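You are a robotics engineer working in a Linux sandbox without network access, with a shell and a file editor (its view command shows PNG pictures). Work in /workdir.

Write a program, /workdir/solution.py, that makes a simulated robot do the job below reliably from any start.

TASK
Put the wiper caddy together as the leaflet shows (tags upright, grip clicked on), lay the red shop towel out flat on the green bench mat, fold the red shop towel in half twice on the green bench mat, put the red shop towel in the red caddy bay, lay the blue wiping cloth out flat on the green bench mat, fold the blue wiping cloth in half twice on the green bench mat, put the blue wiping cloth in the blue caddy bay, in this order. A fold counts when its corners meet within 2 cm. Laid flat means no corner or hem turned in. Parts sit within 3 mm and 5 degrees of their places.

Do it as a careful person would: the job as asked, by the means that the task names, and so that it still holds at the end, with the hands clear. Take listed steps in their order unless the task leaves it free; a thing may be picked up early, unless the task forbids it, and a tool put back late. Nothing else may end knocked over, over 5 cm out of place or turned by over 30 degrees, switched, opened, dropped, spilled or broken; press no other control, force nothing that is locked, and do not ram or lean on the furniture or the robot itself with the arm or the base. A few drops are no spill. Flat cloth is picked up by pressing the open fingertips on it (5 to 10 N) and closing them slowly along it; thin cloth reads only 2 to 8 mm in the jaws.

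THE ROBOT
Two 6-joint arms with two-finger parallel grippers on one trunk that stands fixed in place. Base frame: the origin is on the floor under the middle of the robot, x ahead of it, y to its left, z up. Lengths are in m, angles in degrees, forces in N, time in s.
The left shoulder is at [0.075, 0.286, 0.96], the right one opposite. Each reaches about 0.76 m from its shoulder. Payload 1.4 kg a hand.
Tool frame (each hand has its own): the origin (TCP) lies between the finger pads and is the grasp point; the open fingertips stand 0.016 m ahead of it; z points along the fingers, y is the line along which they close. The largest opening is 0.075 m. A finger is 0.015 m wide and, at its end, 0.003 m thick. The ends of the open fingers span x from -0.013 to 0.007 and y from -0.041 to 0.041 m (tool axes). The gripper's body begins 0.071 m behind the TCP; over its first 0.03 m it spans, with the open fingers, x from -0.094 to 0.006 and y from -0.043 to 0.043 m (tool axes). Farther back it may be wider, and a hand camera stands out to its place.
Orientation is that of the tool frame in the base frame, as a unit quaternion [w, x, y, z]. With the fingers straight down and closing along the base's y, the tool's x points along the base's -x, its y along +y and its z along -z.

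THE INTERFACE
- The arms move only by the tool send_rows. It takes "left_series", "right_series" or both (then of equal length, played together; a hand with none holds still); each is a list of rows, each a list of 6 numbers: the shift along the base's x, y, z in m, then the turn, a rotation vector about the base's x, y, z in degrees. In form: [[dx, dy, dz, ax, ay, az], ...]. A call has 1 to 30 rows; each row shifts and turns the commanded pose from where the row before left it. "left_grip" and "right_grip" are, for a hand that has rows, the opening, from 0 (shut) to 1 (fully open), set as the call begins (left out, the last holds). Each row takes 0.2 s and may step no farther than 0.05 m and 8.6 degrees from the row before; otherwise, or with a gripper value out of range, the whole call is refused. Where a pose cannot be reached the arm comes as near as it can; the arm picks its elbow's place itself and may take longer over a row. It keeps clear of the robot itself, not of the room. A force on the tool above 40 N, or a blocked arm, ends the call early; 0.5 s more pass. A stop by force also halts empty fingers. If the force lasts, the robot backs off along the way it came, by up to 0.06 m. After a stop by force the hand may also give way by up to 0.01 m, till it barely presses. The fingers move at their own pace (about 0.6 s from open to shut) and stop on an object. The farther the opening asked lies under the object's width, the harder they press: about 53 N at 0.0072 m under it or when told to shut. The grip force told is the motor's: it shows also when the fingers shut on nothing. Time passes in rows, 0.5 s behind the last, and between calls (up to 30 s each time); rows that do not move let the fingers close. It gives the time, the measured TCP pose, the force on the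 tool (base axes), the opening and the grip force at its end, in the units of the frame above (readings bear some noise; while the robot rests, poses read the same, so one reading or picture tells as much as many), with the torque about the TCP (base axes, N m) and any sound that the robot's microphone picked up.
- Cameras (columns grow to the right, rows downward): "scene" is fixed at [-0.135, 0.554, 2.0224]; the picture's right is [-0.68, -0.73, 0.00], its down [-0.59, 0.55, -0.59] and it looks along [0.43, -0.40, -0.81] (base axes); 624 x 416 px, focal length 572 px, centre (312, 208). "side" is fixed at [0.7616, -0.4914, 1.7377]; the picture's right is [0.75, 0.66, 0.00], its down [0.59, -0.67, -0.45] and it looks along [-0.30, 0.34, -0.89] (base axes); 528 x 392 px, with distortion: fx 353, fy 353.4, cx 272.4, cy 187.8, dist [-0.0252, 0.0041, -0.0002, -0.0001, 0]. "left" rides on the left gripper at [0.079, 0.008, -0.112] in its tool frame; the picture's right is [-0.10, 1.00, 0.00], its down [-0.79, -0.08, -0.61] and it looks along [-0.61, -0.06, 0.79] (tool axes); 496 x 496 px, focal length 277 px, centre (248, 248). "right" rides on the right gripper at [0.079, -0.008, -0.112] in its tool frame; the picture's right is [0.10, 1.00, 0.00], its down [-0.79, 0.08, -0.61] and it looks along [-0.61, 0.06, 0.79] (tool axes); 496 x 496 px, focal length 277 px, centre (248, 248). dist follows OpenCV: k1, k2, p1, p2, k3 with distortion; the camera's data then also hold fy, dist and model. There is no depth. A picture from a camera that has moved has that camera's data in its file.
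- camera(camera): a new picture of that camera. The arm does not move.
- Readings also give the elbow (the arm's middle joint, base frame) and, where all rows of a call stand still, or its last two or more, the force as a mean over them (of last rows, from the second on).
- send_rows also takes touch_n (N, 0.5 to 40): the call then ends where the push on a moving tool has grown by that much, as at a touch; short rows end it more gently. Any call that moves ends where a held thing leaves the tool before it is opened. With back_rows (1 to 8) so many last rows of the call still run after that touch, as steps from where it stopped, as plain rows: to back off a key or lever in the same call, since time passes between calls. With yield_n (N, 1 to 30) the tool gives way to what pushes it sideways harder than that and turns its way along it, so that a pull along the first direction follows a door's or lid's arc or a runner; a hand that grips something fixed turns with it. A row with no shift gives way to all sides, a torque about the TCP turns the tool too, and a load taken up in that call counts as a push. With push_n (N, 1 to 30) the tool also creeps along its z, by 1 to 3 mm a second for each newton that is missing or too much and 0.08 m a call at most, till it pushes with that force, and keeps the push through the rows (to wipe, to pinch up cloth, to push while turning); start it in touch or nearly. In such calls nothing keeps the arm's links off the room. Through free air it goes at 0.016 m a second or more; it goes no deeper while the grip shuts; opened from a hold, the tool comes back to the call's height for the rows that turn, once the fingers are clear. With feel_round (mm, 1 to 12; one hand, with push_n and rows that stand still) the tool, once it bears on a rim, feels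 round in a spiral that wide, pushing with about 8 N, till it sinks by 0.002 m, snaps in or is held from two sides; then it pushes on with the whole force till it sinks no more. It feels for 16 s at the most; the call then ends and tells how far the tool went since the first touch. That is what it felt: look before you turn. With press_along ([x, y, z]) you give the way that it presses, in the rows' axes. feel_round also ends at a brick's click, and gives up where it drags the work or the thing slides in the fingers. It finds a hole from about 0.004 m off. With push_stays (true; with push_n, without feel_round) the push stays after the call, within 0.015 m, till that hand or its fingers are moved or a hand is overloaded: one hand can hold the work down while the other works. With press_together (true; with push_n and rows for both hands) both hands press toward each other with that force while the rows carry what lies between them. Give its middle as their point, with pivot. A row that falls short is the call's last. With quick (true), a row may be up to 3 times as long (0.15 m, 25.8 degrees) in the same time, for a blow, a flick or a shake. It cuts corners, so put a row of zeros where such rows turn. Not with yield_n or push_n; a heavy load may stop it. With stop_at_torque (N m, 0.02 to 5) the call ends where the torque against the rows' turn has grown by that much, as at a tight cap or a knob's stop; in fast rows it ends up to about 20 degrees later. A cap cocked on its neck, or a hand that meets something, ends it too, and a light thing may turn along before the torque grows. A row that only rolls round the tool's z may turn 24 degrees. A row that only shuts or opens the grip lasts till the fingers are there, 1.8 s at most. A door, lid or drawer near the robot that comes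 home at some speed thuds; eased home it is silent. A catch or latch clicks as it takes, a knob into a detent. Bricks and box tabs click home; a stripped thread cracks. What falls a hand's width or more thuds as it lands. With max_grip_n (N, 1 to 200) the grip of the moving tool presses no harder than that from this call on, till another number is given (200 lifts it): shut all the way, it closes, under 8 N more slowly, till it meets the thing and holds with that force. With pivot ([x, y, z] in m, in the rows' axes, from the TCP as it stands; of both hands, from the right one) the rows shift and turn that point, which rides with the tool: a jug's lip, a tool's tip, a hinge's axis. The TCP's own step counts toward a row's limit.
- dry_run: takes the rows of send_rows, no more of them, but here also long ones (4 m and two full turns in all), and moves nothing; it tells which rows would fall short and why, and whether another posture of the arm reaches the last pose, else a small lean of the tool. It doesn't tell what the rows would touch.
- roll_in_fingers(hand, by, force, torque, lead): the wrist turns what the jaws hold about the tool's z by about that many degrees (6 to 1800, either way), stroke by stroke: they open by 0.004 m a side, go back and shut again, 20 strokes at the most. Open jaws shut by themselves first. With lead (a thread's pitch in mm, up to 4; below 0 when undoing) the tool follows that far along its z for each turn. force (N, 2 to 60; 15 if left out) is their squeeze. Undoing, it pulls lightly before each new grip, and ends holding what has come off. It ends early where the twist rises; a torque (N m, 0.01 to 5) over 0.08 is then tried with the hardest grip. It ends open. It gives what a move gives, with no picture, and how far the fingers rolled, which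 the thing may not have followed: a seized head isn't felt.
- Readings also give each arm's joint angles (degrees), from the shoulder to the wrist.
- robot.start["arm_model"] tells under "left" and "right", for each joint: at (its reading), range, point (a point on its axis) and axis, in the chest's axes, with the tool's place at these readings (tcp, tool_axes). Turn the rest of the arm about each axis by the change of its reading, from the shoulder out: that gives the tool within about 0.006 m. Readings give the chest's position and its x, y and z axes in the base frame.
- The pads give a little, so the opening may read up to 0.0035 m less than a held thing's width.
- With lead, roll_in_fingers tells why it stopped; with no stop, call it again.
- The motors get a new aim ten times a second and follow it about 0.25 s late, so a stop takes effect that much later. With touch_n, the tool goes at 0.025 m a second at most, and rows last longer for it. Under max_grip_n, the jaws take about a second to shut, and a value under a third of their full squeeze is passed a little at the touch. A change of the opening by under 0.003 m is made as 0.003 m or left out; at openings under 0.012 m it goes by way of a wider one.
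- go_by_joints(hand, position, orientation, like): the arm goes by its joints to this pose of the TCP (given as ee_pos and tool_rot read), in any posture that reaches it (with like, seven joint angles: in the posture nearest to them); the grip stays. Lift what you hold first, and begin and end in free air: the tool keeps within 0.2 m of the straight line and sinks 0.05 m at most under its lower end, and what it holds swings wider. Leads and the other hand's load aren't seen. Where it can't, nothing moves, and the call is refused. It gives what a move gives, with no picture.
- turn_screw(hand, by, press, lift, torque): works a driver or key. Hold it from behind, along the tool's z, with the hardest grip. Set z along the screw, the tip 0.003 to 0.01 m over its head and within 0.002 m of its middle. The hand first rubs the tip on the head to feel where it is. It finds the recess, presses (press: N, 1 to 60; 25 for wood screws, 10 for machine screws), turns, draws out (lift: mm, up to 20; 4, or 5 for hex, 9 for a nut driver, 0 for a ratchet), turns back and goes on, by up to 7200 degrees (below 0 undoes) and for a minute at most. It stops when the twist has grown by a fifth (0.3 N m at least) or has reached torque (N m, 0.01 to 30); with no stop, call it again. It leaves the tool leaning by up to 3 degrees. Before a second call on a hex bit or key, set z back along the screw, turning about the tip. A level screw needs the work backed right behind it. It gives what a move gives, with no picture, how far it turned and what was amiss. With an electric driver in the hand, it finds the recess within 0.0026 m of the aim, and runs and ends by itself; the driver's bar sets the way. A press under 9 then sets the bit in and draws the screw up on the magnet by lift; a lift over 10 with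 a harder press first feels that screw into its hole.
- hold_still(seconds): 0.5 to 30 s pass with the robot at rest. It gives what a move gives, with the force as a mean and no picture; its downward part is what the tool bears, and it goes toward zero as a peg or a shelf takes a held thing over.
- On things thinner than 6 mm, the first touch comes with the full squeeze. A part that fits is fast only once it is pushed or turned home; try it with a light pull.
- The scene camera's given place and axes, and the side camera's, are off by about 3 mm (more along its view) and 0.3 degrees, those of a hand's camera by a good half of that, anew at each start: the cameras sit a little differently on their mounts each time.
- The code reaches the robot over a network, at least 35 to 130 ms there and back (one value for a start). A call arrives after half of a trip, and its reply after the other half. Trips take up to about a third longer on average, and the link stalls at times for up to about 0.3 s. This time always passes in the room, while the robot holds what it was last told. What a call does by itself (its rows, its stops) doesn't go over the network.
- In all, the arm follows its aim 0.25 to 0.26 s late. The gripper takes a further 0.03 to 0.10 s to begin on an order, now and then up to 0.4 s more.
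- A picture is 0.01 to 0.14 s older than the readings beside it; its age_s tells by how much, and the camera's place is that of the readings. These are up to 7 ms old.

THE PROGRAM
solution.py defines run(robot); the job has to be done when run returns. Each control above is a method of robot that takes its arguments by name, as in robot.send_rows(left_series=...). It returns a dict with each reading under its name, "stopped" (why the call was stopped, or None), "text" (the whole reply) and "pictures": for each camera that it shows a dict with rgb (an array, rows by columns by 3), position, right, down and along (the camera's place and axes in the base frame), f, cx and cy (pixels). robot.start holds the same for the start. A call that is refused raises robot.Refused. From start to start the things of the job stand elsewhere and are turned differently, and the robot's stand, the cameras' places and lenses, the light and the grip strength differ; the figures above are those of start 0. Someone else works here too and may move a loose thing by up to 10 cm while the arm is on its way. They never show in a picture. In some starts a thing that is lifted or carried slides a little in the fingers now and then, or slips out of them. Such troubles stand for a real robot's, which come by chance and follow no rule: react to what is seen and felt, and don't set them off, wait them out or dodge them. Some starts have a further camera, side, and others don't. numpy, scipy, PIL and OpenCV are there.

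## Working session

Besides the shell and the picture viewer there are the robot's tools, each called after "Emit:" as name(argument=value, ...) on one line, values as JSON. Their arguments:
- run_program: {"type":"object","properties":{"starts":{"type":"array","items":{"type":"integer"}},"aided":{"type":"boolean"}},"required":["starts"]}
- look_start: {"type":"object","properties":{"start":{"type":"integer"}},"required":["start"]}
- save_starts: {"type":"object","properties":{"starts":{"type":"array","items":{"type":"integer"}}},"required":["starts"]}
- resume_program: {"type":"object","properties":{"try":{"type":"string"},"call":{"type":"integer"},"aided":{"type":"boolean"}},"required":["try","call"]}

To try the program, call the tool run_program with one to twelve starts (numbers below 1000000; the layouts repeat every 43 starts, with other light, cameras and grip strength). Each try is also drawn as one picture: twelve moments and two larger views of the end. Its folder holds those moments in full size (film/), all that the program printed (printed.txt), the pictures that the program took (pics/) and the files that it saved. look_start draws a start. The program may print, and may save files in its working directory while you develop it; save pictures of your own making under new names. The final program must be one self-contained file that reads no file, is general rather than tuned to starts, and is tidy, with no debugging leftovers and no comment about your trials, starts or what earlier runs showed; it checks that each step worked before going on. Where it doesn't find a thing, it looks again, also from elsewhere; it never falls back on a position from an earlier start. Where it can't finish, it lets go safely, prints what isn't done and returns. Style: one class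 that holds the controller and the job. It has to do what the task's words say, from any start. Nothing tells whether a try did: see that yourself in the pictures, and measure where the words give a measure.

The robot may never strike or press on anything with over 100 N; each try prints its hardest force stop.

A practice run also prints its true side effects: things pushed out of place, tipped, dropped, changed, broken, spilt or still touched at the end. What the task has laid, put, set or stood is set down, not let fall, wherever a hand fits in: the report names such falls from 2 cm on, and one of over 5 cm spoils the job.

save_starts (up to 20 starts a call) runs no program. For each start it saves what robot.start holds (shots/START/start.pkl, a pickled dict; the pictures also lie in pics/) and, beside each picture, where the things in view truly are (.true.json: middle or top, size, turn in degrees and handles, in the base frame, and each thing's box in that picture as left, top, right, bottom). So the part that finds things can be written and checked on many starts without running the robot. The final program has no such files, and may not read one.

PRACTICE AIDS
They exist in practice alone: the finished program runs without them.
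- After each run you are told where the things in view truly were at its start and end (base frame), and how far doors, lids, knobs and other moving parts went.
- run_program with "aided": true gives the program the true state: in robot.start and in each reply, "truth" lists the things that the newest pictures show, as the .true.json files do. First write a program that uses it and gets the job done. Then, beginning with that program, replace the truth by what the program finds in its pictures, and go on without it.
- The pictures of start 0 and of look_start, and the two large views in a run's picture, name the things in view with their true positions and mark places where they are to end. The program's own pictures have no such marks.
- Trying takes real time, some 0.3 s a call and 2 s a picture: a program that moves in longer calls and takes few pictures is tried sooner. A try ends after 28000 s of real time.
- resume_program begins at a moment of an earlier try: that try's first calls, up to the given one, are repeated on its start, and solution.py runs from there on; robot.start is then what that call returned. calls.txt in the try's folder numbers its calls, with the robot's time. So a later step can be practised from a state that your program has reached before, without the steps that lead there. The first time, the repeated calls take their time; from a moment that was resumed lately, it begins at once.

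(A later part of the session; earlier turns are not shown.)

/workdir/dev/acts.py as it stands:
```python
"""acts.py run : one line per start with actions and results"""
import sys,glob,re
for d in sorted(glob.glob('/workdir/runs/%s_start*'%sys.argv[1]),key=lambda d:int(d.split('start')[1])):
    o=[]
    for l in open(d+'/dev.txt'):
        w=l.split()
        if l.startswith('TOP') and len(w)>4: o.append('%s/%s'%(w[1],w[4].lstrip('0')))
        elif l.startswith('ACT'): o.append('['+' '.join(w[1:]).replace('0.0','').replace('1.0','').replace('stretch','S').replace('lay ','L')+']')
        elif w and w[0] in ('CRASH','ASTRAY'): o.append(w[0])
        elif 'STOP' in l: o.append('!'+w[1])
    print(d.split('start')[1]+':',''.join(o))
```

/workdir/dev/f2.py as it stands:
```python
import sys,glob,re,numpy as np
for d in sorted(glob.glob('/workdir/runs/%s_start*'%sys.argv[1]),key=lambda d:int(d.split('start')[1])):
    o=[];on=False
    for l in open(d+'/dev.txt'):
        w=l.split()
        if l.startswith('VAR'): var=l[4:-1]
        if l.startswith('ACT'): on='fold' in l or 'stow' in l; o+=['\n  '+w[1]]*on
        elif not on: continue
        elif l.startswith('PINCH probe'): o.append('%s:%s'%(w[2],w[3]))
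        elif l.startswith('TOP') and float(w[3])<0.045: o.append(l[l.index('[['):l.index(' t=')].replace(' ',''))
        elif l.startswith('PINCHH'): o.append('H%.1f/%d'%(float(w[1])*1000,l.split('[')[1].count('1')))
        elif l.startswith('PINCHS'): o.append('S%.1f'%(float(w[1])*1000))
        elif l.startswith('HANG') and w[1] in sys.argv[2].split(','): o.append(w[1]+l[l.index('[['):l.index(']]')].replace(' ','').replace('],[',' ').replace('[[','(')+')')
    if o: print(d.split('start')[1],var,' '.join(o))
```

Emit:
run_program(starts=[258,259,260,261,266,274,275,276,277,279,283,285], aided=true)

```text
start 258: the program ran to its end; ended at 712 s after 419 calls; force stops 0; side effects: none; picture: runs/055_start258/film.png
truly, at the start (base frame, m): divider middle [0.343, -0.488, 0.788], turned -26.0 degrees; red tag middle [0.505, -0.484, 0.781], turned -14.0 degrees; blue tag middle [0.684, -0.457, 0.781], turned 1.0 degrees; carry grip middle [0.725, -0.234, 0.753], turned 82.0 degrees; red shop towel middle [0.385, 0.367, 0.757], its own corners [[0.421, 0.393, 0.741], [0.484, 0.347, 0.751], [0.322, 0.344, 0.741], [0.343, 0.448, 0.748]], 26% lying open; green bench mat top [0.425, 0.0, 0.742], turned -90.0 degrees; red caddy bay top [0.368, -0.305, 0.744], turned -90.0 degrees; blue wiping cloth middle [0.598, 0.36, 0.759], its own corners [[0.52, 0.364, 0.741], [0.518, 0.301, 0.741], [0.587, 0.279, 0.753], [0.63, 0.467, 0.741]], 23% lying open; blue caddy bay top [0.562, -0.305, 0.744], turned -90.0 degrees; divider stand middle [0.343, -0.488, 0.753], turned -26.0 degrees; first tag stand middle [0.505, -0.484, 0.753], turned -14.0 degrees; wiper caddy middle [0.465, -0.301, 0.765], turned -90.0 degrees; leaflet middle [0.744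, 0.055, 0.873], turned -86.0 degrees
truly, at the end (base frame, m): divider middle [0.343, -0.488, 0.788], turned -26.0 degrees; red tag middle [0.505, -0.484, 0.781], turned -14.0 degrees; blue tag middle [0.684, -0.457, 0.781], turned 1.0 degrees; carry grip middle [0.725, -0.234, 0.753], turned 82.0 degrees; red shop towel middle [0.365, -0.305, 0.748], its own corners [[0.304, -0.232, 0.748], [0.306, -0.239, 0.76], [0.302, -0.242, 0.759], [0.301, -0.243, 0.745]], 27% lying open; green bench mat top [0.425, 0.0, 0.742], turned -90.0 degrees; red caddy bay top [0.368, -0.305, 0.744], turned -90.0 degrees; blue wiping cloth middle [0.346, 0.02, 0.749], its own corners [[0.412, 0.141, 0.755], [0.479, -0.088, 0.749], [0.251, -0.107, 0.743], [0.244, 0.104, 0.742]], 74% lying open; blue caddy bay top [0.562, -0.305, 0.744], turned -90.0 degrees; wiper caddy middle [0.465, -0.301, 0.765], turned -90.0 degrees

start 259: the program ran to its end; ended at 689 s after 369 calls; force stops 1, the hardest at 40 N; side effects: none; picture: runs/055_start259/film.png
truly, at the start (base frame, m): divider middle [0.368, -0.459, 0.788], turned -1.0 degrees; red tag middle [0.524, -0.501, 0.781], turned 30.0 degrees; blue tag middle [0.659, -0.488, 0.781], turned -4.0 degrees; carry grip middle [0.763, -0.277, 0.753], turned 112.0 degrees; red shop towel middle [0.36, 0.344, 0.76], its own corners [[0.394, 0.365, 0.741], [0.454, 0.318, 0.752], [0.294, 0.315, 0.741], [0.316, 0.417, 0.741]], 24% lying open; green bench mat top [0.425, 0.0, 0.742], turned -90.0 degrees; red caddy bay top [0.368, -0.305, 0.744], turned -90.0 degrees; blue wiping cloth middle [0.564, 0.319, 0.759], its own corners [[0.501, 0.311, 0.741], [0.533, 0.231, 0.744], [0.567, 0.224, 0.75], [0.559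, 0.442, 0.741]], 22% lying open; blue caddy bay top [0.562, -0.305, 0.744], turned -90.0 degrees; divider stand middle [0.368, -0.459, 0.753], turned -1.0 degrees; first tag stand middle [0.524, -0.501, 0.753], turned 30.0 degrees; wiper caddy middle [0.465, -0.301, 0.765], turned -90.0 degrees
truly, at the end (base frame, m): divider middle [0.368, -0.459, 0.788], turned -1.0 degrees; red tag middle [0.524, -0.501, 0.781], turned 30.0 degrees; blue tag middle [0.659, -0.488, 0.781], turned -4.0 degrees; carry grip middle [0.763, -0.277, 0.753], turned 112.0 degrees; red shop towel middle [0.36, 0.344, 0.76], its own corners [[0.394, 0.365, 0.741], [0.454, 0.318, 0.752], [0.294, 0.315, 0.741], [0.316, 0.417, 0.741]], 24% lying open; green bench mat top [0.425, 0.0, 0.742], turned -90.0 degrees; red caddy bay top [0.368, -0.305, 0.744], turned -90.0 degrees; blue wiping cloth middle [0.42, 0.013, 0.744], its own corners [[0.282, -0.124, 0.75], [0.282, 0.149, 0.743], [0.555, 0.15, 0.743], [0.551, -0.116, 0.743]], 98% lying open; blue caddy bay top [0.562, -0.305, 0.744], turned -90.0 degrees; wiper caddy middle [0.465, -0.301, 0.765], turned -90.0 degrees

start 260: the program ran to its end; ended at 689 s after 382 calls; force stops 0; side effects: none; picture: runs/055_start260/film.png
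truly, at the start (base frame, m): divider middle [0.369, -0.472, 0.788], turned 8.0 degrees; red tag middle [0.52, -0.451, 0.781], turned -5.0 degrees; blue tag middle [0.63, -0.497, 0.781], turned -30.0 degrees; carry grip middle [0.631, -0.025, 0.753], turned 78.0 degrees; red shop towel middle [0.363, 0.287, 0.758], its own corners [[0.396, 0.308, 0.741], [0.455, 0.256, 0.748], [0.286, 0.293, 0.741], [0.32, 0.357, 0.741]], 25% lying open; green bench mat top [0.425, 0.0, 0.742], turned -90.0 degrees; red caddy bay top [0.368, -0.305, 0.744], turned -90.0 degrees; blue wiping cloth middle [0.584, 0.342, 0.76], its own corners [[0.513, 0.322, 0.741], [0.56, 0.25, 0.741], [0.622, 0.306, 0.78], [0.595, 0.464, 0.741]], 24% lying open; blue caddy bay top [0.562, -0.305, 0.744], turned -90.0 degrees; divider stand middle [0.369, -0.472, 0.753], turned 8.0 degrees; wiper caddy middle [0.465, -0.301, 0.765], turned -90.0 degrees; first tag stand middle [0.52, -0.451, 0.753], turned -5.0 degrees; second tag stand middle [0.63, -0.497, 0.753], turned -30.0 degrees
truly, at the end (base frame, m): divider middle [0.369, -0.472, 0.788], turned 8.0 degrees; red tag middle [0.52, -0.451, 0.781], turned -5.0 degrees; blue tag middle [0.63, -0.497, 0.781], turned -30.0 degrees; carry grip middle [0.631, -0.025, 0.753], turned 78.0 degrees; red shop towel middle [0.366, -0.292, 0.749], its own corners [[0.327, -0.21, 0.745], [0.316, -0.222, 0.747], [0.292, -0.231, 0.753], [0.314, -0.211, 0.754]], 28% lying open; green bench mat top [0.425, 0.0, 0.742], turned -90.0 degrees; red caddy bay top [0.368, -0.305, 0.744], turned -90.0 degrees; blue wiping cloth middle [0.367, 0.005, 0.747], its own corners [[0.263, -0.123, 0.749], [0.274, 0.129, 0.743], [0.495, 0.134, 0.743], [0.493, -0.121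, 0.743]], 80% lying open; blue caddy bay top [0.562, -0.305, 0.744], turned -90.0 degrees; wiper caddy middle [0.465, -0.301, 0.765], turned -90.0 degrees

start 261: the program ran to its end; ended at 757 s after 447 calls; force stops 0; side effects: none; picture: runs/055_start261/film.png
truly, at the start (base frame, m): divider middle [0.36, -0.461, 0.788], turned -4.0 degrees; red tag middle [0.521, -0.457, 0.781], turned -16.0 degrees; blue tag middle [0.749, -0.404, 0.781], turned 30.0 degrees; carry grip middle [0.669, -0.062, 0.753], turned 90.0 degrees; red shop towel middle [0.381, 0.362, 0.757], its own corners [[0.43, 0.372, 0.741], [0.438, 0.295, 0.744], [0.29, 0.392, 0.741], [0.349, 0.449, 0.745]], 25% lying open; green bench mat top [0.425, 0.0, 0.742], turned -90.0 degrees; red caddy bay top [0.368, -0.305, 0.744], turned -90.0 degrees; blue wiping cloth middle [0.616, 0.372, 0.757], its own corners [[0.545, 0.348, 0.741], [0.612, 0.284, 0.742], [0.605, 0.264, 0.768], [0.583, 0.48, 0.741]], 23% lying open; blue caddy bay top [0.562, -0.305, 0.744], turned -90.0 degrees; divider stand middle [0.36, -0.461, 0.753], turned -4.0 degrees; first tag stand middle [0.521, -0.457, 0.753], turned -16.0 degrees; wiper caddy middle [0.465, -0.301, 0.765], turned -90.0 degrees
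truly, at the end (base frame, m): divider middle [0.36, -0.461, 0.788], turned -4.0 degrees; red tag middle [0.521, -0.457, 0.781], turned -16.0 degrees; blue tag middle [0.749, -0.404, 0.781], turned 30.0 degrees; carry grip middle [0.669, -0.062, 0.753], turned 90.0 degrees; red shop towel middle [0.445, 0.041, 0.753], its own corners [[0.451, -0.09, 0.743], [0.414, -0.038, 0.743], [0.441, 0.166, 0.742], [0.442, 0.063, 0.743]], 39% lying open; green bench mat top [0.425, 0.0, 0.742], turned -90.0 degrees; red caddy bay top [0.368, -0.305, 0.744], turned -90.0 degrees; blue wiping cloth middle [0.56, -0.288, 0.75], its own corners [[0.502, -0.225, 0.745], [0.506, -0.231, 0.751], [0.499, -0.218, 0.754], [0.499, -0.216, 0.745]], 26% lying open; blue caddy bay top [0.562, -0.305, 0.744], turned -90.0 degrees; wiper caddy middle [0.465, -0.301, 0.765], turned -90.0 degrees

start 266: the program ran to its end; ended at 693 s after 424 calls; force stops 0; side effects: none; picture: runs/055_start266/film.png
truly, at the start (base frame, m): divider middle [0.316, -0.516, 0.788], turned 8.0 degrees; red tag middle [0.477, -0.509, 0.781], turned 0.0 degrees; blue tag middle [0.571, -0.541, 0.781], turned 6.0 degrees; carry grip middle [0.58, -0.158, 0.753], turned 60.0 degrees; red shop towel middle [0.347, 0.328, 0.757], its own corners [[0.381, 0.34, 0.742], [0.442, 0.296, 0.762], [0.252, 0.266, 0.741], [0.276, 0.393, 0.742]], 28% lying open; green bench mat top [0.375, -0.05, 0.742], turned -90.0 degrees; red caddy bay top [0.318, -0.355, 0.744], turned -90.0 degrees; blue wiping cloth middle [0.556, 0.261, 0.759], its own corners [[0.481, 0.242, 0.741], [0.541, 0.163, 0.741], [0.58, 0.223, 0.791], [0.52, 0.379, 0.741]], 25% lying open; blue caddy bay top [0.512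, -0.355, 0.744], turned -90.0 degrees; divider stand middle [0.316, -0.516, 0.753], turned 8.0 degrees; wiper caddy middle [0.415, -0.351, 0.765], turned -90.0 degrees; first tag stand middle [0.477, -0.509, 0.753], turned 0.0 degrees; second tag stand middle [0.571, -0.541, 0.753], turned 6.0 degrees
truly, at the end (base frame, m): divider middle [0.316, -0.516, 0.788], turned 8.0 degrees; red tag middle [0.477, -0.509, 0.781], turned 0.0 degrees; blue tag middle [0.571, -0.541, 0.781], turned 6.0 degrees; carry grip middle [0.58, -0.158, 0.753], turned 60.0 degrees; red shop towel middle [0.314, -0.346, 0.751], its own corners [[0.258, -0.28, 0.745], [0.261, -0.273, 0.748], [0.256, -0.274, 0.753], [0.25, -0.281, 0.749]], 27% lying open; green bench mat top [0.375, -0.05, 0.742], turned -90.0 degrees; red caddy bay top [0.318, -0.355, 0.744], turned -90.0 degrees; blue wiping cloth middle [0.356, -0.051, 0.746], its own corners [[0.486, -0.185, 0.743], [0.244, -0.188, 0.743], [0.257, 0.085, 0.743], [0.487, 0.08, 0.743]], 85% lying open; blue caddy bay top [0.512, -0.355, 0.744], turned -90.0 degrees; wiper caddy middle [0.415, -0.351, 0.765], turned -90.0 degrees

start 274: the program ran to its end; ended at 682 s after 427 calls; force stops 0; side effects: none; picture: runs/055_start274/film.png
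truly, at the start (base frame, m): divider middle [0.347, -0.5, 0.788], turned -6.0 degrees; red tag middle [0.522, -0.461, 0.781], turned -8.0 degrees; blue tag middle [0.747, -0.422, 0.781], turned -24.0 degrees; carry grip middle [0.632, -0.074, 0.753], turned -98.0 degrees; red shop towel middle [0.388, 0.307, 0.761], its own corners [[0.415, 0.32, 0.741], [0.474, 0.269, 0.751], [0.316, 0.315, 0.741], [0.346, 0.376, 0.742]], 25% lying open; green bench mat top [0.425, 0.0, 0.742], turned -90.0 degrees; red caddy bay top [0.368, -0.305, 0.744], turned -90.0 degrees; blue wiping cloth middle [0.578, 0.328, 0.762], its own corners [[0.511, 0.318, 0.741], [0.573, 0.254, 0.744], [0.602, 0.239, 0.741], [0.564, 0.438, 0.741]], 21% lying open; blue caddy bay top [0.562, -0.305, 0.744], turned -90.0 degrees; divider stand middle [0.347, -0.5, 0.753], turned -6.0 degrees; wiper caddy middle [0.465, -0.301, 0.765], turned -90.0 degrees; first tag stand middle [0.522, -0.461, 0.753], turned -8.0 degrees
truly, at the end (base frame, m): divider middle [0.347, -0.5, 0.788], turned -6.0 degrees; red tag middle [0.522, -0.461, 0.781], turned -8.0 degrees; blue tag middle [0.747, -0.422, 0.781], turned -24.0 degrees; carry grip middle [0.632, -0.074, 0.753], turned -98.0 degrees; red shop towel middle [0.369, -0.302, 0.748], its own corners [[0.31, -0.233, 0.756], [0.308, -0.227, 0.75], [0.311, -0.23, 0.745], [0.324, -0.247, 0.746]], 27% lying open; green bench mat top [0.425, 0.0, 0.742], turned -90.0 degrees; red caddy bay top [0.368, -0.305, 0.744], turned -90.0 degrees; blue wiping cloth middle [0.514, -0.005, 0.752], its own corners [[0.501, 0.167, 0.743], [0.446, 0.003, 0.75], [0.559, -0.175, 0.744], [0.418, 0.01, 0.743]], 35% lying open; blue caddy bay top [0.562, -0.305,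 0.744], turned -90.0 degrees; divider stand middle [0.347, -0.5, 0.753], turned -6.0 degrees; wiper caddy middle [0.465, -0.301, 0.765], turned -90.0 degrees; first tag stand middle [0.522, -0.461, 0.753], turned -8.0 degrees; leaflet middle [0.799, 0.082, 0.873], turned -95.0 degrees

start 275: the program ran to its end; ended at 717 s after 423 calls; force stops 0; side effects: none; picture: runs/055_start275/film.png
truly, at the start (base frame, m): divider middle [0.376, -0.501, 0.788], turned -17.0 degrees; red tag middle [0.531, -0.478, 0.781], turned 6.0 degrees; blue tag middle [0.7, -0.463, 0.781], turned 10.0 degrees; carry grip middle [0.645, -0.106, 0.753], turned -87.0 degrees; red shop towel middle [0.342, 0.254, 0.758], its own corners [[0.38, 0.272, 0.741], [0.436, 0.223, 0.749], [0.245, 0.226, 0.741], [0.275, 0.318, 0.744]], 26% lying open; green bench mat top [0.425, 0.0, 0.742], turned -90.0 degrees; red caddy bay top [0.368, -0.305, 0.744], turned -90.0 degrees; blue wiping cloth middle [0.619, 0.35, 0.759], its own corners [[0.548, 0.334, 0.741], [0.597, 0.254, 0.741], [0.64, 0.32, 0.79], [0.618, 0.489, 0.741]], 27% lying open; blue caddy bay top [0.562, -0.305, 0.744], turned -90.0 degrees; divider stand middle [0.376, -0.501, 0.753], turned -17.0 degrees; wiper caddy middle [0.465, -0.301, 0.765], turned -90.0 degrees; first tag stand middle [0.531, -0.478, 0.753], turned 6.0 degrees
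truly, at the end (base frame, m): divider middle [0.376, -0.501, 0.788], turned -17.0 degrees; red tag middle [0.531, -0.478, 0.781], turned 6.0 degrees; blue tag middle [0.7, -0.463, 0.781], turned 10.0 degrees; carry grip middle [0.645, -0.106, 0.753], turned -87.0 degrees; red shop towel middle [0.376, 0.002, 0.747], its own corners [[0.289, 0.134, 0.746], [0.489, 0.131, 0.743], [0.505, -0.134, 0.749], [0.271, -0.138, 0.743]], 83% lying open; green bench mat top [0.425, 0.0, 0.742], turned -90.0 degrees; red caddy bay top [0.368, -0.305, 0.744], turned -90.0 degrees; blue wiping cloth middle [0.563, -0.295, 0.748], its own corners [[0.497, -0.224, 0.752], [0.499, -0.224, 0.748], [0.501, -0.232, 0.745], [0.501, -0.23, 0.752]], 27% lying open; blue caddy bay top [0.562, -0.305, 0.744], turned -90.0 degrees; wiper caddy middle [0.465, -0.301, 0.765], turned -90.0 degrees

start 276: the program ran to its end; ended at 797 s after 474 calls; force stops 0; side effects: none; picture: runs/055_start276/film.png
truly, at the start (base frame, m): divider middle [0.362, -0.498, 0.788], turned -31.0 degrees; red tag middle [0.521, -0.488, 0.781], turned -33.0 degrees; blue tag middle [0.64, -0.473, 0.781], turned 18.0 degrees; carry grip middle [0.648, -0.059, 0.753], turned -90.0 degrees; red shop towel middle [0.395, 0.256, 0.758], its own corners [[0.43, 0.291, 0.741], [0.494, 0.235, 0.744], [0.296, 0.227, 0.741], [0.336, 0.323, 0.745]], 26% lying open; green bench mat top [0.425, 0.0, 0.742], turned -90.0 degrees; red caddy bay top [0.368, -0.305, 0.744], turned -90.0 degrees; blue wiping cloth middle [0.618, 0.336, 0.76], its own corners [[0.556, 0.306, 0.741], [0.622, 0.258, 0.741], [0.618, 0.234, 0.741], [0.581, 0.462, 0.741]], 27% lying open; blue caddy bay top [0.562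, -0.305, 0.744], turned -90.0 degrees; divider stand middle [0.362, -0.498, 0.753], turned -31.0 degrees; first tag stand middle [0.521, -0.488, 0.753], turned -33.0 degrees; wiper caddy middle [0.465, -0.301, 0.765], turned -90.0 degrees
truly, at the end (base frame, m): divider middle [0.362, -0.498, 0.788], turned -31.0 degrees; red tag middle [0.521, -0.488, 0.781], turned -33.0 degrees; blue tag middle [0.64, -0.473, 0.781], turned 18.0 degrees; carry grip middle [0.648, -0.059, 0.753], turned -90.0 degrees; red shop towel middle [0.53, -0.002, 0.748], its own corners [[0.488, -0.14, 0.75], [0.446, -0.129, 0.746], [0.473, 0.141, 0.747], [0.482, 0.124, 0.754]], 48% lying open; green bench mat top [0.425, 0.0, 0.742], turned -90.0 degrees; red caddy bay top [0.368, -0.305, 0.744], turned -90.0 degrees; blue wiping cloth middle [0.618, 0.336, 0.76], its own corners [[0.556, 0.306, 0.741], [0.622, 0.258, 0.741], [0.618, 0.234, 0.741], [0.581, 0.462, 0.741]], 27% lying open; blue caddy bay top [0.562, -0.305, 0.744], turned -90.0 degrees; divider stand middle [0.362, -0.498, 0.753], turned -31.0 degrees; wiper caddy middle [0.465, -0.301, 0.765], turned -90.0 degrees; first tag stand middle [0.521, -0.488, 0.753], turned -33.0 degrees; leaflet middle [0.806, 0.009, 0.873], turned -99.0 degrees

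start 277: the program ran to its end; ended at 669 s after 406 calls; force stops 0; side effects: none; picture: runs/055_start277/film.png
truly, at the start (base frame, m): divider middle [0.359, -0.495, 0.788], turned -15.0 degrees; red tag middle [0.511, -0.503, 0.781], turned 9.0 degrees; blue tag middle [0.621, -0.5, 0.781], turned -18.0 degrees; carry grip middle [0.723, -0.252, 0.753], turned 149.0 degrees; red shop towel middle [0.368, 0.379, 0.76], its own corners [[0.397, 0.371, 0.741], [0.423, 0.304, 0.751], [0.291, 0.421, 0.741], [0.366, 0.458, 0.741]], 23% lying open; green bench mat top [0.425, 0.0, 0.742], turned -90.0 degrees; red caddy bay top [0.368, -0.305, 0.744], turned -90.0 degrees; blue wiping cloth middle [0.607, 0.29, 0.761], its own corners [[0.536, 0.251, 0.741], [0.594, 0.199, 0.741], [0.589, 0.2, 0.749], [0.591, 0.415, 0.741]], 25% lying open; blue caddy bay top [0.562, -0.305, 0.744], turned -90.0 degrees; divider stand middle [0.359, -0.495, 0.753], turned -15.0 degrees; first tag stand middle [0.511, -0.503, 0.753], turned 9.0 degrees; wiper caddy middle [0.465, -0.301, 0.765], turned -90.0 degrees; second tag stand middle [0.621, -0.5, 0.753], turned -18.0 degrees
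truly, at the end (base frame, m): divider middle [0.359, -0.495, 0.788], turned -15.0 degrees; red tag middle [0.511, -0.503, 0.781], turned 9.0 degrees; blue tag middle [0.621, -0.5, 0.781], turned -18.0 degrees; carry grip middle [0.723, -0.252, 0.753], turned 149.0 degrees; red shop towel middle [0.367, -0.295, 0.748], its own corners [[0.304, -0.23, 0.748], [0.308, -0.223, 0.745], [0.307, -0.223, 0.754], [0.307, -0.227, 0.755]], 27% lying open; green bench mat top [0.425, 0.0, 0.742], turned -90.0 degrees; red caddy bay top [0.368, -0.305, 0.744], turned -90.0 degrees; blue wiping cloth middle [0.56, -0.301, 0.752], its own corners [[0.508, -0.227, 0.752], [0.519, -0.227, 0.746], [0.498, -0.231, 0.745], [0.51, -0.23, 0.754]], 25% lying open; blue caddy bay top [0.562, -0.305, 0.744], turned -90.0 degrees; wiper caddy middle [0.465, -0.301, 0.765], turned -90.0 degrees; divider stand middle [0.359, -0.495, 0.753], turned -15.0 degrees; first tag stand middle [0.511, -0.503, 0.753], turned 9.0 degrees; second tag stand middle [0.621, -0.5, 0.753], turned -18.0 degrees

start 279: the program ran to its end; ended at 754 s after 444 calls; force stops 0; side effects: none; picture: runs/055_start279/film.png
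truly, at the start (base frame, m): divider middle [0.361, -0.483, 0.788], turned 2.0 degrees; red tag middle [0.528, -0.46, 0.781], turned 3.0 degrees; blue tag middle [0.497, -0.539, 0.781], turned 24.0 degrees; carry grip middle [0.667, -0.129, 0.753], turned 82.0 degrees; red shop towel middle [0.335, 0.342, 0.76], its own corners [[0.377, 0.363, 0.741], [0.421, 0.295, 0.749], [0.246, 0.35, 0.741], [0.299, 0.415, 0.741]], 29% lying open; green bench mat top [0.425, 0.0, 0.742], turned -90.0 degrees; red caddy bay top [0.368, -0.305, 0.744], turned -90.0 degrees; blue wiping cloth middle [0.563, 0.36, 0.765], its own corners [[0.504, 0.358, 0.741], [0.537, 0.272, 0.748], [0.594, 0.306, 0.741], [0.555, 0.475, 0.741]], 19% lying open; blue caddy bay top [0.562, -0.305, 0.744], turned -90.0 degrees; divider stand middle [0.361, -0.483, 0.753], turned 2.0 degrees; second tag stand middle [0.497, -0.539, 0.753], turned 24.0 degrees; wiper caddy middle [0.465, -0.301, 0.765], turned -90.0 degrees; first tag stand middle [0.528, -0.46, 0.753], turned 3.0 degrees
truly, at the end (base frame, m): divider middle [0.361, -0.483, 0.788], turned 2.0 degrees; red tag middle [0.528, -0.46, 0.781], turned 3.0 degrees; blue tag middle [0.497, -0.539, 0.781], turned 24.0 degrees; carry grip middle [0.667, -0.129, 0.753], turned 82.0 degrees; red shop towel middle [0.335, 0.342, 0.76], its own corners [[0.377, 0.363, 0.741], [0.421, 0.295, 0.749], [0.246, 0.35, 0.741], [0.299, 0.415, 0.741]], 29% lying open; green bench mat top [0.425, 0.0, 0.742], turned -90.0 degrees; red caddy bay top [0.368, -0.305, 0.744], turned -90.0 degrees; blue wiping cloth middle [0.372, -0.005, 0.746], its own corners [[0.492, -0.145, 0.743], [0.504, 0.123, 0.748], [0.266, 0.136, 0.743], [0.265, -0.123, 0.748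]], 85% lying open; blue caddy bay top [0.562, -0.305, 0.744], turned -90.0 degrees; wiper caddy middle [0.465, -0.301, 0.765], turned -90.0 degrees

start 283: the program ran to its end; ended at 734 s after 437 calls; force stops 0; side effects: none; picture: runs/055_start283/film.png
truly, at the start (base frame, m): divider middle [0.299, -0.62, 0.788], turned -2.0 degrees; red tag middle [0.466, -0.648, 0.781], turned 16.0 degrees; blue tag middle [0.569, -0.657, 0.781], turned -9.0 degrees; carry grip middle [0.683, -0.477, 0.753], turned -32.0 degrees; red shop towel middle [0.307, 0.226, 0.758], its own corners [[0.351, 0.25, 0.741], [0.395, 0.188, 0.747], [0.206, 0.239, 0.741], [0.276, 0.302, 0.743]], 25% lying open; green bench mat top [0.375, -0.15, 0.742], turned -90.0 degrees; red caddy bay top [0.318, -0.455, 0.744], turned -90.0 degrees; blue wiping cloth middle [0.528, 0.186, 0.758], its own corners [[0.465, 0.168, 0.741], [0.54, 0.09, 0.742], [0.527, 0.085, 0.759], [0.496, 0.288, 0.741]], 23% lying open; blue caddy bay top [0.512, -0.455, 0.744], turned -90.0 degrees; divider stand middle [0.299, -0.62, 0.753], turned -2.0 degrees; first tag stand middle [0.466, -0.648, 0.753], turned 16.0 degrees; wiper caddy middle [0.415, -0.451, 0.765], turned -90.0 degrees; second tag stand middle [0.569, -0.657, 0.753], turned -9.0 degrees
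truly, at the end (base frame, m): divider middle [0.299, -0.62, 0.788], turned -2.0 degrees; red tag middle [0.466, -0.648, 0.781], turned 16.0 degrees; blue tag middle [0.569, -0.657, 0.781], turned -9.0 degrees; carry grip middle [0.683, -0.477, 0.753], turned -32.0 degrees; red shop towel middle [0.474, -0.151, 0.748], its own corners [[0.427, -0.277, 0.747], [0.394, -0.283, 0.743], [0.411, -0.019, 0.752], [0.44, -0.022, 0.756]], 49% lying open; green bench mat top [0.375, -0.15, 0.742], turned -90.0 degrees; red caddy bay top [0.318, -0.455, 0.744], turned -90.0 degrees; blue wiping cloth middle [0.511, -0.438, 0.752], its own corners [[0.462, -0.363, 0.752], [0.456, -0.374, 0.745], [0.449, -0.371, 0.755], [0.473, -0.38, 0.761]], 24% lying open; blue caddy bay top [0.512, -0.455, 0.744], turned -90.0 degrees; wiper caddy middle [0.415, -0.451, 0.765], turned -90.0 degrees; divider stand middle [0.299, -0.62, 0.753], turned -2.0 degrees; first tag stand middle [0.466, -0.648, 0.753], turned 16.0 degrees; leaflet middle [0.774, -0.204, 0.873], turned -97.0 degrees; second tag stand middle [0.569, -0.657, 0.753], turned -9.0 degrees

start 285: the program ran to its end; ended at 835 s after 499 calls; force stops 1, the hardest at 40 N; side effects: none; picture: runs/055_start285/film.png
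truly, at the start (base frame, m): divider middle [0.371, -0.497, 0.788], turned -25.0 degrees; red tag middle [0.515, -0.464, 0.781], turned -2.0 degrees; blue tag middle [0.68, -0.476, 0.781], turned -14.0 degrees; carry grip middle [0.677, -0.101, 0.753], turned -100.0 degrees; red shop towel middle [0.338, 0.356, 0.758], its own corners [[0.393, 0.379, 0.741], [0.424, 0.295, 0.751], [0.246, 0.38, 0.741], [0.332, 0.419, 0.742]], 27% lying open; green bench mat top [0.425, 0.0, 0.742], turned -90.0 degrees; red caddy bay top [0.368, -0.305, 0.744], turned -90.0 degrees; blue wiping cloth middle [0.549, 0.264, 0.76], its own corners [[0.476, 0.243, 0.741], [0.535, 0.172, 0.741], [0.575, 0.201, 0.77], [0.541, 0.395, 0.741]], 25% lying open; blue caddy bay top [0.562, -0.305, 0.744], turned -90.0 degrees; divider stand middle [0.371, -0.497, 0.753], turned -25.0 degrees; first tag stand middle [0.515, -0.464, 0.753], turned -2.0 degrees; wiper caddy middle [0.465, -0.301, 0.765], turned -90.0 degrees
truly, at the end (base frame, m): divider middle [0.371, -0.497, 0.788], turned -25.0 degrees; red tag middle [0.515, -0.464, 0.781], turned -2.0 degrees; blue tag middle [0.68, -0.476, 0.781], turned -14.0 degrees; carry grip middle [0.677, -0.101, 0.753], turned -100.0 degrees; red shop towel middle [0.533, -0.003, 0.75], its own corners [[0.452, -0.068, 0.743], [0.466, -0.054, 0.746], [0.471, -0.057, 0.748], [0.457, -0.023, 0.748]], 27% lying open; green bench mat top [0.425, 0.0, 0.742], turned -90.0 degrees; red caddy bay top [0.368, -0.305, 0.744], turned -90.0 degrees; blue wiping cloth middle [0.554, -0.289, 0.751], its own corners [[0.501, -0.216, 0.747], [0.502, -0.216, 0.746], [0.506, -0.221, 0.745], [0.504, -0.231, 0.758]], 25% lying open; blue caddy bay top [0.562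, -0.305, 0.744], turned -90.0 degrees; divider stand middle [0.371, -0.497, 0.753], turned -25.0 degrees; wiper caddy middle [0.465, -0.301, 0.765], turned -90.0 degrees; first tag stand middle [0.515, -0.464, 0.753], turned -2.0 degrees; leaflet middle [0.839, -0.046, 0.873], turned -90.0 degrees
```

```bash
cd /workdir; python3 dev/acts.py 055; python3 dev/f2.py 055 top,up2,hem,bay | tail -60
```

```text
258: [red]28/.2640/.28[L-1]56/.73[S 1]65/.95[C -1]75/.79[L1]90/.84[S -1]100/.95[S 1]109/1.0[fold1]121/.51[fold2]159/.47[L-1]173/.85[S 1]183/.97[S -1]193/.96[P -1]200/.95[L1]!pinch210/.9[S -1]218/.91[S 1]227/.91[C 1]238/.76[S -1]248/.99[fold1]260/.5[fold2]295/.5[fold2]323/.25[stow][blue]349/.23361/.35[L-1]375/.46[L1]390/.5[L1]404/.66[L-1]419/.74
259: [blue]30/.2242/.33[L1]ASTRAY61/.63[L-1]73/.61[L1]92/.75[L-1]106/.83[L1]122/.82[S -1]132/.98[fold1]!follow144/.5[fold2]!nip179/.5[fold2]213/.25[L-1]225/.18[L1]!followASTRAY243/.36[L-1]255/.46[L1]!hover262/.47[L1]276/.41[L-1]289/.46[L1]ASTRAY306/.48[L-1]322/.74[C 1]333/.8[S -1]341/.98[S 1]ASTRAY350/.98[C 1]361/.79[S -1]369/.98
260: [red]28/.2540/.33[L1]56/.69[C -1]67/.74[S 1]77/.84[S -1]85/.9[L-1]102/.8[S 1]111/.94[S -1]119/.93[P 1]127/.92[C 1]138/.79[S -1]148/.97[S 1]157/.98[L1]172/.81[S -1]182/.99[fold1]!fold_once[lost]194/.9[L-1]207/.88[S 1]216/.97[S -1]226/.99[fold1]238/.49[fold2]285/.25[stow][blue]311/.24323/.16[L1]339/.17[L1]354/.31[L1]369/.49[L-1]382/.8
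261: [blue]30/.2342/.33[L-1]57/.45[L1]80/.47[L-1]93/.7[L-1]105/.69[L-1]117/.67[L1]133/.72[L-1]147/.81[S 1]156/.98[S -1]166/1.0[P 1]176/.99[C 1]188/.82[C -1]198/.82[S 1]208/.89[S -1]216/.96[C -1]226/.82[S 1]236/.88[S -1]244/.91[L1]260/.83[S -1]270/.99[S 1]279/.99[fold1]291/.48[fold2]323/.45[L-1]341/.85[S 1]349/.93[C -1]358/.83[S 1]368/.98[fold1]380/.5[fold2]411/.27[stow][red]435/.25447/.39
266: [red]30/.2842/.24[L-1]57/.3[L1]72/.76[L-1]84/.8[S 1]93/.93[L1]109/.84[S -1]118/.99[fold1]130/.51[fold2]172/.25[stow][blue]198/.25210/.33[L-1]228/.33[L-1]!unpinch252/.46[L1]273/.8[C -1]282/.79[S 1]291/.98[fold1]303/.5[fold2]339/.47[L-1]353/.81[S 1]363/1.0[fold1]375/.51[fold2]410/.47[L-1]!unpinch424/.85
274: [red]31/.2543/.3[L1]57/.66[L-1]75/.77[S 1]85/.95[S -1]94/.97[S 1]103/1.0[fold1]115/.51[fold2]!touch!press!nip!nip!slide!slide!slide151/.52[fold2]!touch!press!nip!nip!slide!slide!slide180/.52[L1]195/.49[L-1]212/.78[S 1]221/.76[S -1]231/.89[L1]246/.83[C -1]256/.81[S 1]265/.99[S -1]!slide274/.99[C -1]!slide283/.94[S 1]292/1.0[fold1]304/.5[fold2]!nip332/.27[stow][blue]358/.21370/.22[L-1]385/.46[L1]404/.4[L1]427/.35
275: [blue]30/.2742/.36[L1]57/.71[L-1]71/.85[S 1]79/.98[S -1]87/.98[S 1]94/1.0[S -1]102/1.0[L1]117/.85[S -1]127/1.0[fold1]139/.52[fold2]174/.47[L-1]188/.84[S 1]197/.99[fold1]209/.52[fold2]240/.27[stow][red]266/.27278/.28[L-1]291/.35[L1]307/.81[C -1]317/.77[L-1]332/.76[C 1]343/.78[S -1]353/.98[S 1]362/1.0[fold1]374/.5[fold2]409/.47[L-1]423/.83
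276: [red]30/.2642/.21[L-1]58/.38[L1]72/.75[L1]87/.61[C -1]97/.52[L1]111/.63[S -1]119/.76[S 1]128/.8[L-1]141/.85[S 1]150/1.0[fold1][miss]161/.94[P -1]171/.98[fold1][miss]180/.95[P 1]189/.95[P -1]199/.99[fold1][miss]210/.95[P -1]219/.99[fold1]231/.51[fold2]266/.49[fold2]315/.45[L-1]330/.8[S 1]339/1.0[fold1][lost]351/.91[L1]366/.83[S -1]376/1.0[S 1]385/.99[fold1]397/.51[fold2]!nip432/.49[fold2]459/.48[L1]474/.48
277: [blue]30/.2542/.31[L1]61/.44[L1]77/.49[L-1]91/.68[L1]105/.68[L-1]117/.79[L1]132/.8[C -1]142/.8[S 1]ASTRAY153/.97[S -1]163/1.0[fold1]175/.51[fold2]217/.25[stow][red]241/.23253/.21[L-1]270/.42[L1]286/.52[L-1]!press303/.64[L1]318/.87[S -1]328/.99[fold1]340/.5[fold2]384/.25[stow]
279: [blue]30/.1942/.16[L1]57/.19[L-1]71/.33[L1]86/.58[L-1]99/.64[L-1]!hover106/.67[L1]!hover113/.67[L-1]125/.49[L1]!unpinch141/.81[C -1]151/.8[S 1]159/.88[S -1]167/.97[fold1]179/.51[fold2]219/.48[L-1]233/.82[S 1]241/.99[C -1]251/.82[S 1]258/1.0[S -1]266/.98[C -1]276/.81[S 1]283/.99[S -1]291/1.0[fold1]303/.52[fold2]339/.47[L-1]353/.81[S 1]361/.89[S -1]369/.96[P 1]377/.97[S 1]385/.97[P -1]393/.99[fold1]405/.5[fold2]429/.46[L-1]!unpinch444/.85
283: [blue]30/.2342/.37[L-1]57/.44[L1]73/.67[L-1]86/.73[S 1]96/.89[S -1]103/.93[L1]118/.74[S -1]128/.87[L-1]142/.78[S 1]152/.96[S -1]159/1.0[fold1]171/.5[fold2]!slide!slide215/.28[stow][red]239/.25251/.25[L1]266/.46[L-1]280/.61[C 1]291/.56[L-1]304/.52[L1]318/.55[L-1]332/.8[S 1]341/.98[fold1]353/.5[fold2]390/.49[fold2]421/.44[L1]437/.49
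285: [blue]30/.2542/.36[L1]54/.66[L-1]67/.77[L1]85/.72[L-1]102/.8[L1]114/.78[C -1]124/.75[S 1]!slide131/.79[S -1]139/.87[L1]152/.8[C -1]162/.77[S 1]170/.87[S -1]178/.92[P -1]186/.93[C 1]195/.72[C -1]205/.75[S 1]214/.98[S -1]224/1.0[fold1]236/.51[fold2]278/.25[stow][red]304/.27316/.39[L1]334/.6[L-1]348/.64[S 1]356/.85[S -1]364/.83[L1]377/.82[C -1]387/.83[S 1]395/.93[S -1]403/.99[fold1]415/.5[fold2]451/.48[fold2]485/.28[L1]499/.27
  fold2 26.2:7.0 26.3:13.0 6.0:13.5 H3.8/0 hem(-58,-107,4 -59,-105,3 -50,139,6 -52,137,7) S3.2 up2(-44,178,13 -49,185,13 -53,201,16 -54,196,27) [[137,136,142,132],[8,2,5,4],6] top(-37,147,3 -40,151,5 -46,151,8 -49,146,8) 
  stow bay(-117,-230,5 -114,-223,8 -119,-224,13 -125,-231,9) 
  fold1 [[136,278,136,269],[1,5,5,1],7] top(-46,-125,4 -46,-123,7 -42,149,5 -40,152,5) 
  fold2 24.5:0.0 17.4:14.5 8.8:15.0 H3.5/0 hem(-57,-106,5 -57,-105,7 -51,137,4 -52,136,3) [[133,245,135,267],[5,0,2,5],9] top(-58,-104,5 -58,-104,7 -51,137,4 -52,136,3) 
  fold1 [[136,277,136,273],[1,4,6,1],6] top(-45,-126,6 -42,-123,8 -48,152,5 -50,150,4) 
  fold2 24.3:0.0 19.3:18.5 6.0:21.5 H3.5/0 hem(-55,-109,6 -52,-109,7 -63,135,4 -61,132,3) [[137,244,133,267],[4,1,2,4],10] top(-57,-107,6 -53,-107,8 -62,135,4 -61,132,3)
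274 0.046 
  fold1 [[137,273,137,276],[2,3,4,2],3] top(-117,149,7 -121,148,3 -118,-126,4 -117,-127,5) 
  fold2 22.1:0.0 18.7:18.0 11.9:18.5 H0.0/9 hem(-115,144,6 -120,147,3 -118,-125,3 -116,-122,5) [[135,272,136,276],[2,4,3,1],2] top(-115,144,6 -120,147,3 -118,-125,3 -116,-122,5) 
  fold2 14.4:18.5 H0.0/9 hem(-120,137,7 -120,147,3 -118,-125,4 -117,-118,5) [[135,272,137,275],[1,3,4,0],4] top(-119,138,7 -120,147,3 -118,-125,4 -120,-114,5) 
  fold1 [[137,276,137,276],[0,3,4,2],3] top(-121,150,7 -123,147,7 -117,-128,3 -114,-121,5) 
  fold2 23.4:0.0 18.5:22.5 H4.1/0 hem(-130,128,7 -135,128,6 -125,-115,3 -116,-106,6) S3.1 up2(-109,208,18 -114,196,9 -111,176,9 -97,178,17) [[139,135,139,128],[2,2,4,1],4] top(-113,146,9 -115,149,6 -109,148,3 -88,130,4) 
  stow bay(-115,-233,16 -117,-227,10 -114,-230,5 -101,-246,6)
275 0.046 
  fold1 [[137,277,136,274],[1,4,3,2],4] top(-97,159,3 -97,-118,3 -96,-120,4 -97,157,5) 
  fold2 23.6:0.0 20.1:13.0 6.9:12.0 H3.2/0 hem(-108,143,3 -109,-100,3 -110,-101,5 -108,142,5) [[135,245,133,267],[7,1,1,7],8] top(-108,143,3 -110,-99,3 -110,-100,4 -108,143,5) 
  fold1 [[138,275,138,276],[4,1,4,2],3] top(-98,158,6 -96,-118,3 -93,-120,6 -97,155,7) 
  fold2 23.6:0.0 21.7:17.0 5.1:17.0 H4.5/0 hem(-107,141,5 -104,-105,3 -99,-105,5 -103,140,7) S2.0 up2(-101,197,12 -96,173,10 -80,177,11 -89,200,21) [[141,142,133,133],[3,3,7,2],5] top(-100,151,9 -95,152,5 -86,145,3 -92,145,10) 
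  stow bay(72,-224,12 74,-224,8 76,-232,5 76,-230,12) 
  fold1 [[137,275,137,274],[1,4,4,2],3] top(-97,155,4 -95,156,3 -96,-121,3 -95,-121,14) 
  fold2 22.9:0.0 21.6:16.0 5.1:16.0 H3.0/0 hem(-108,134,3 -107,136,3 -108,-102,3 -105,-102,12) [[133,241,132,271],[7,1,2,6],8] top(-108,134,3 -106,136,3 -108,-100,3 -103,-104,11)
276 0.036 
  fold1 
  fold1 
  fold1 
  fold1 [[137,280,136,275],[1,3,3,2],3] top(-87,-126,6 -89,-122,5 -94,156,5 -93,150,9) 
  fold2 22.8:0.0 17.4:15.5 7.2:14.5 H0.0/3 hem(-92,-116,5 -96,-110,5 -98,148,5 -94,143,10) [[135,263,133,275],[2,1,1,5],8] top(-92,-116,5 -96,-110,5 -98,148,5 -94,143,10) 
  fold2 13.1:13.0 6.2:0.0 21.8:14.5 7.0:0.0 18.7:12.5 8.4:0.0 14.8:13.0 6.8:15.5 H3.5/5 hem(-107,-89,4 -105,-85,3 -110,130,7 -107,116,10) [[134,224,130,269],[8,1,1,15],15] top(-106,-89,4 -106,-83,3 -110,130,7 -107,115,12) 
  fold1 
  fold1 [[139,274,139,274],[3,5,3,2],4] top(-89,-123,8 -88,-120,6 -87,154,5 -88,154,14) 
  fold2 21.6:0.0 18.6:14.5 7.4:12.5 H0.0/2 hem(-98,-114,8 -95,-109,6 -91,149,5 -95,144,9) [[140,257,140,276],[6,3,2,7],7] top(-98,-114,8 -95,-109,6 -91,149,5 -95,144,9) 
  fold2 23.8:0.0 19.9:16.5 4.7:17.5 9.4:17.5 H6.4/7 hem(-102,-97,8 -95,-108,6 -97,139,5 -103,117,8) [[137,248,137,275],[9,0,0,10],10] top(-102,-95,8 -95,-108,6 -97,139,5 -103,118,9)
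277 0.036 
  fold1 [[132,275,137,274],[2,4,5,2],4] top(-88,152,6 -101,-122,3 -100,-123,5 -84,153,9) 
  fold2 20.5:3.5 27.1:13.0 6.3:12.5 H5.2/0 hem(-100,137,6 -110,-104,3 -109,-105,5 -97,139,8) S2.2 up2(-97,204,17 -94,176,11 -89,176,13 -91,202,20) [[138,133,141,125],[4,4,5,11],8] top(-88,151,8 -80,153,3 -83,147,3 -84,148,9) 
  stow bay(83,-227,12 94,-227,6 73,-231,5 85,-230,14) 
  fold1 [[137,275,136,272],[1,4,8,2],5] top(-101,-122,17 -100,-122,13 -96,151,3 -96,152,5) 
  fold2 25.9:5.5 27.1:11.5 3.8:10.0 32.6:9.5 30.4:15.0 3.7:13.5 9.9:13.5 H5.4/0 hem(-111,-105,18 -112,-104,12 -108,136,3 -107,135,5) S4.2 up2(-99,166,17 -106,185,15 -107,197,13 -107,199,21) [[133,137,138,130],[2,3,6,2],4] top(-94,146,3 -97,150,5 -99,150,9 -99,147,11) 
  stow bay(-121,-230,8 -117,-223,5 -118,-223,14 -118,-227,15)
279 0.046 
  fold1 [[135,282,135,276],[1,4,5,1],6] top(-88,-127,3 -93,148,3 -95,154,9 -88,-117,18) 
  fold2 22.5:8.0 28.6:10.0 29.7:12.0 7.8:11.5 H3.5/0 hem(-100,-110,3 -101,135,3 -107,134,9 -95,-105,15) [[133,245,134,272],[6,1,1,5],6] top(-101,-108,3 -101,135,3 -106,134,9 -96,-103,15) 
  fold1 [[139,278,135,275],[2,4,3,1],6] top(-93,-126,5 -95,151,3 -96,152,8 -89,-119,17) 
  fold2 23.4:0.0 18.8:18.5 8.4:16.5 H3.1/0 hem(-103,-110,6 -105,136,3 -108,135,5 -97,-105,14) [[137,245,132,267],[5,1,1,4],8] top(-104,-108,5 -104,136,3 -108,135,6 -97,-104,14) 
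  fold1 [[140,275,137,276],[1,3,3,2],3] top(-90,-126,3 -97,149,3 -97,150,5 -87,-123,15) 
  fold2 22.5:0.0 16.6:15.0 11.2:16.0 H3.1/0 hem(-106,-101,3 -107,126,3 -107,126,5 -101,-92,14) [[133,228,136,269],[10,1,1,9],10] top(-108,-98,3 -107,125,3 -107,125,5 -102,-88,13)
283 0.046 
  fold1 [[137,276,134,274],[3,10,4,0],7] top(-46,-130,3 -46,-129,5 -66,144,19 -45,139,15) 
  fold2 21.8:0.0 18.5:20.0 8.1:20.5 H8.0/0 hem(-59,-113,3 -62,-103,4 -79,122,15 -59,120,14) S6.1 up2(-39,173,6 -43,156,27 -55,187,21 -25,195,17) [[150,143,137,141],[11,11,4,3],10] top(-32,148,4 -46,119,3 -61,136,5 -34,137,13) 
  stow bay(87,-213,12 81,-224,5 74,-221,15 98,-230,21) 
  fold1 [[138,279,137,265],[6,12,5,1],8] top(-46,-124,7 -49,-121,3 -49,154,9 -59,147,8) 
  fold2 21.4:0.0 18.6:18.5 8.1:24.0 H2.3/6 hem(-63,-109,6 -51,-117,3 -53,151,10 -73,130,8) [[139,259,137,270],[9,14,5,7],12] top(-63,-109,6 -51,-117,3 -52,150,10 -73,131,6) 
  fold2 21.3:0.0 18.8:9.5 26.8:11.5 7.8:12.5 H4.6/0 hem(-72,-88,6 -64,-98,3 -65,128,11 -76,112,6) [[131,226,138,260],[11,3,0,13],9] top(-72,-87,6 -65,-97,3 -66,128,11 -74,113,6)
285 0.036 
  fold1 [[138,278,140,272],[0,6,5,3],4] top(-93,155,3 -93,-123,6 -94,-122,11 -89,143,10) 
  fold2 20.4:3.0 23.5:16.5 5.7:16.0 H4.0/0 hem(-104,137,3 -102,-109,5 -102,-109,9 -96,128,11) S3.6 up2(-91,202,14 -91,185,9 -80,181,13 -91,210,30) [[134,135,140,130],[13,4,5,5],9] top(-92,148,3 -85,149,3 -74,145,3 -87,137,13) 
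  stow bay(76,-216,7 77,-216,6 81,-221,5 79,-231,18) 
  fold1 [[136,277,140,272],[4,4,3,3],3] top(-95,-121,4 -97,-123,5 -96,155,3 -76,155,3) 
  fold2 17.9:0.0 17.3:12.0 5.3:13.0 H2.5/8 hem(-97,-117,4 -101,-108,4 -105,137,4 -76,155,3) [[138,265,138,271],[8,11,2,9],11] top(-97,-117,4 -101,-108,4 -104,137,4 -76,155,3) 
  fold2 20.6:0.0 19.3:14.5 4.5:15.0 8.4:15.0 H4.0/0 hem(-100,-112,5 -101,-99,4 -115,112,4 -95,129,3) S2.2 up2(-75,165,15 -78,168,29 -94,173,36 -82,176,14) [[160,162,136,117],[15,15,8,1],12] top(-77,143,3 -81,127,5 -103,125,3 -91,143,3)
```

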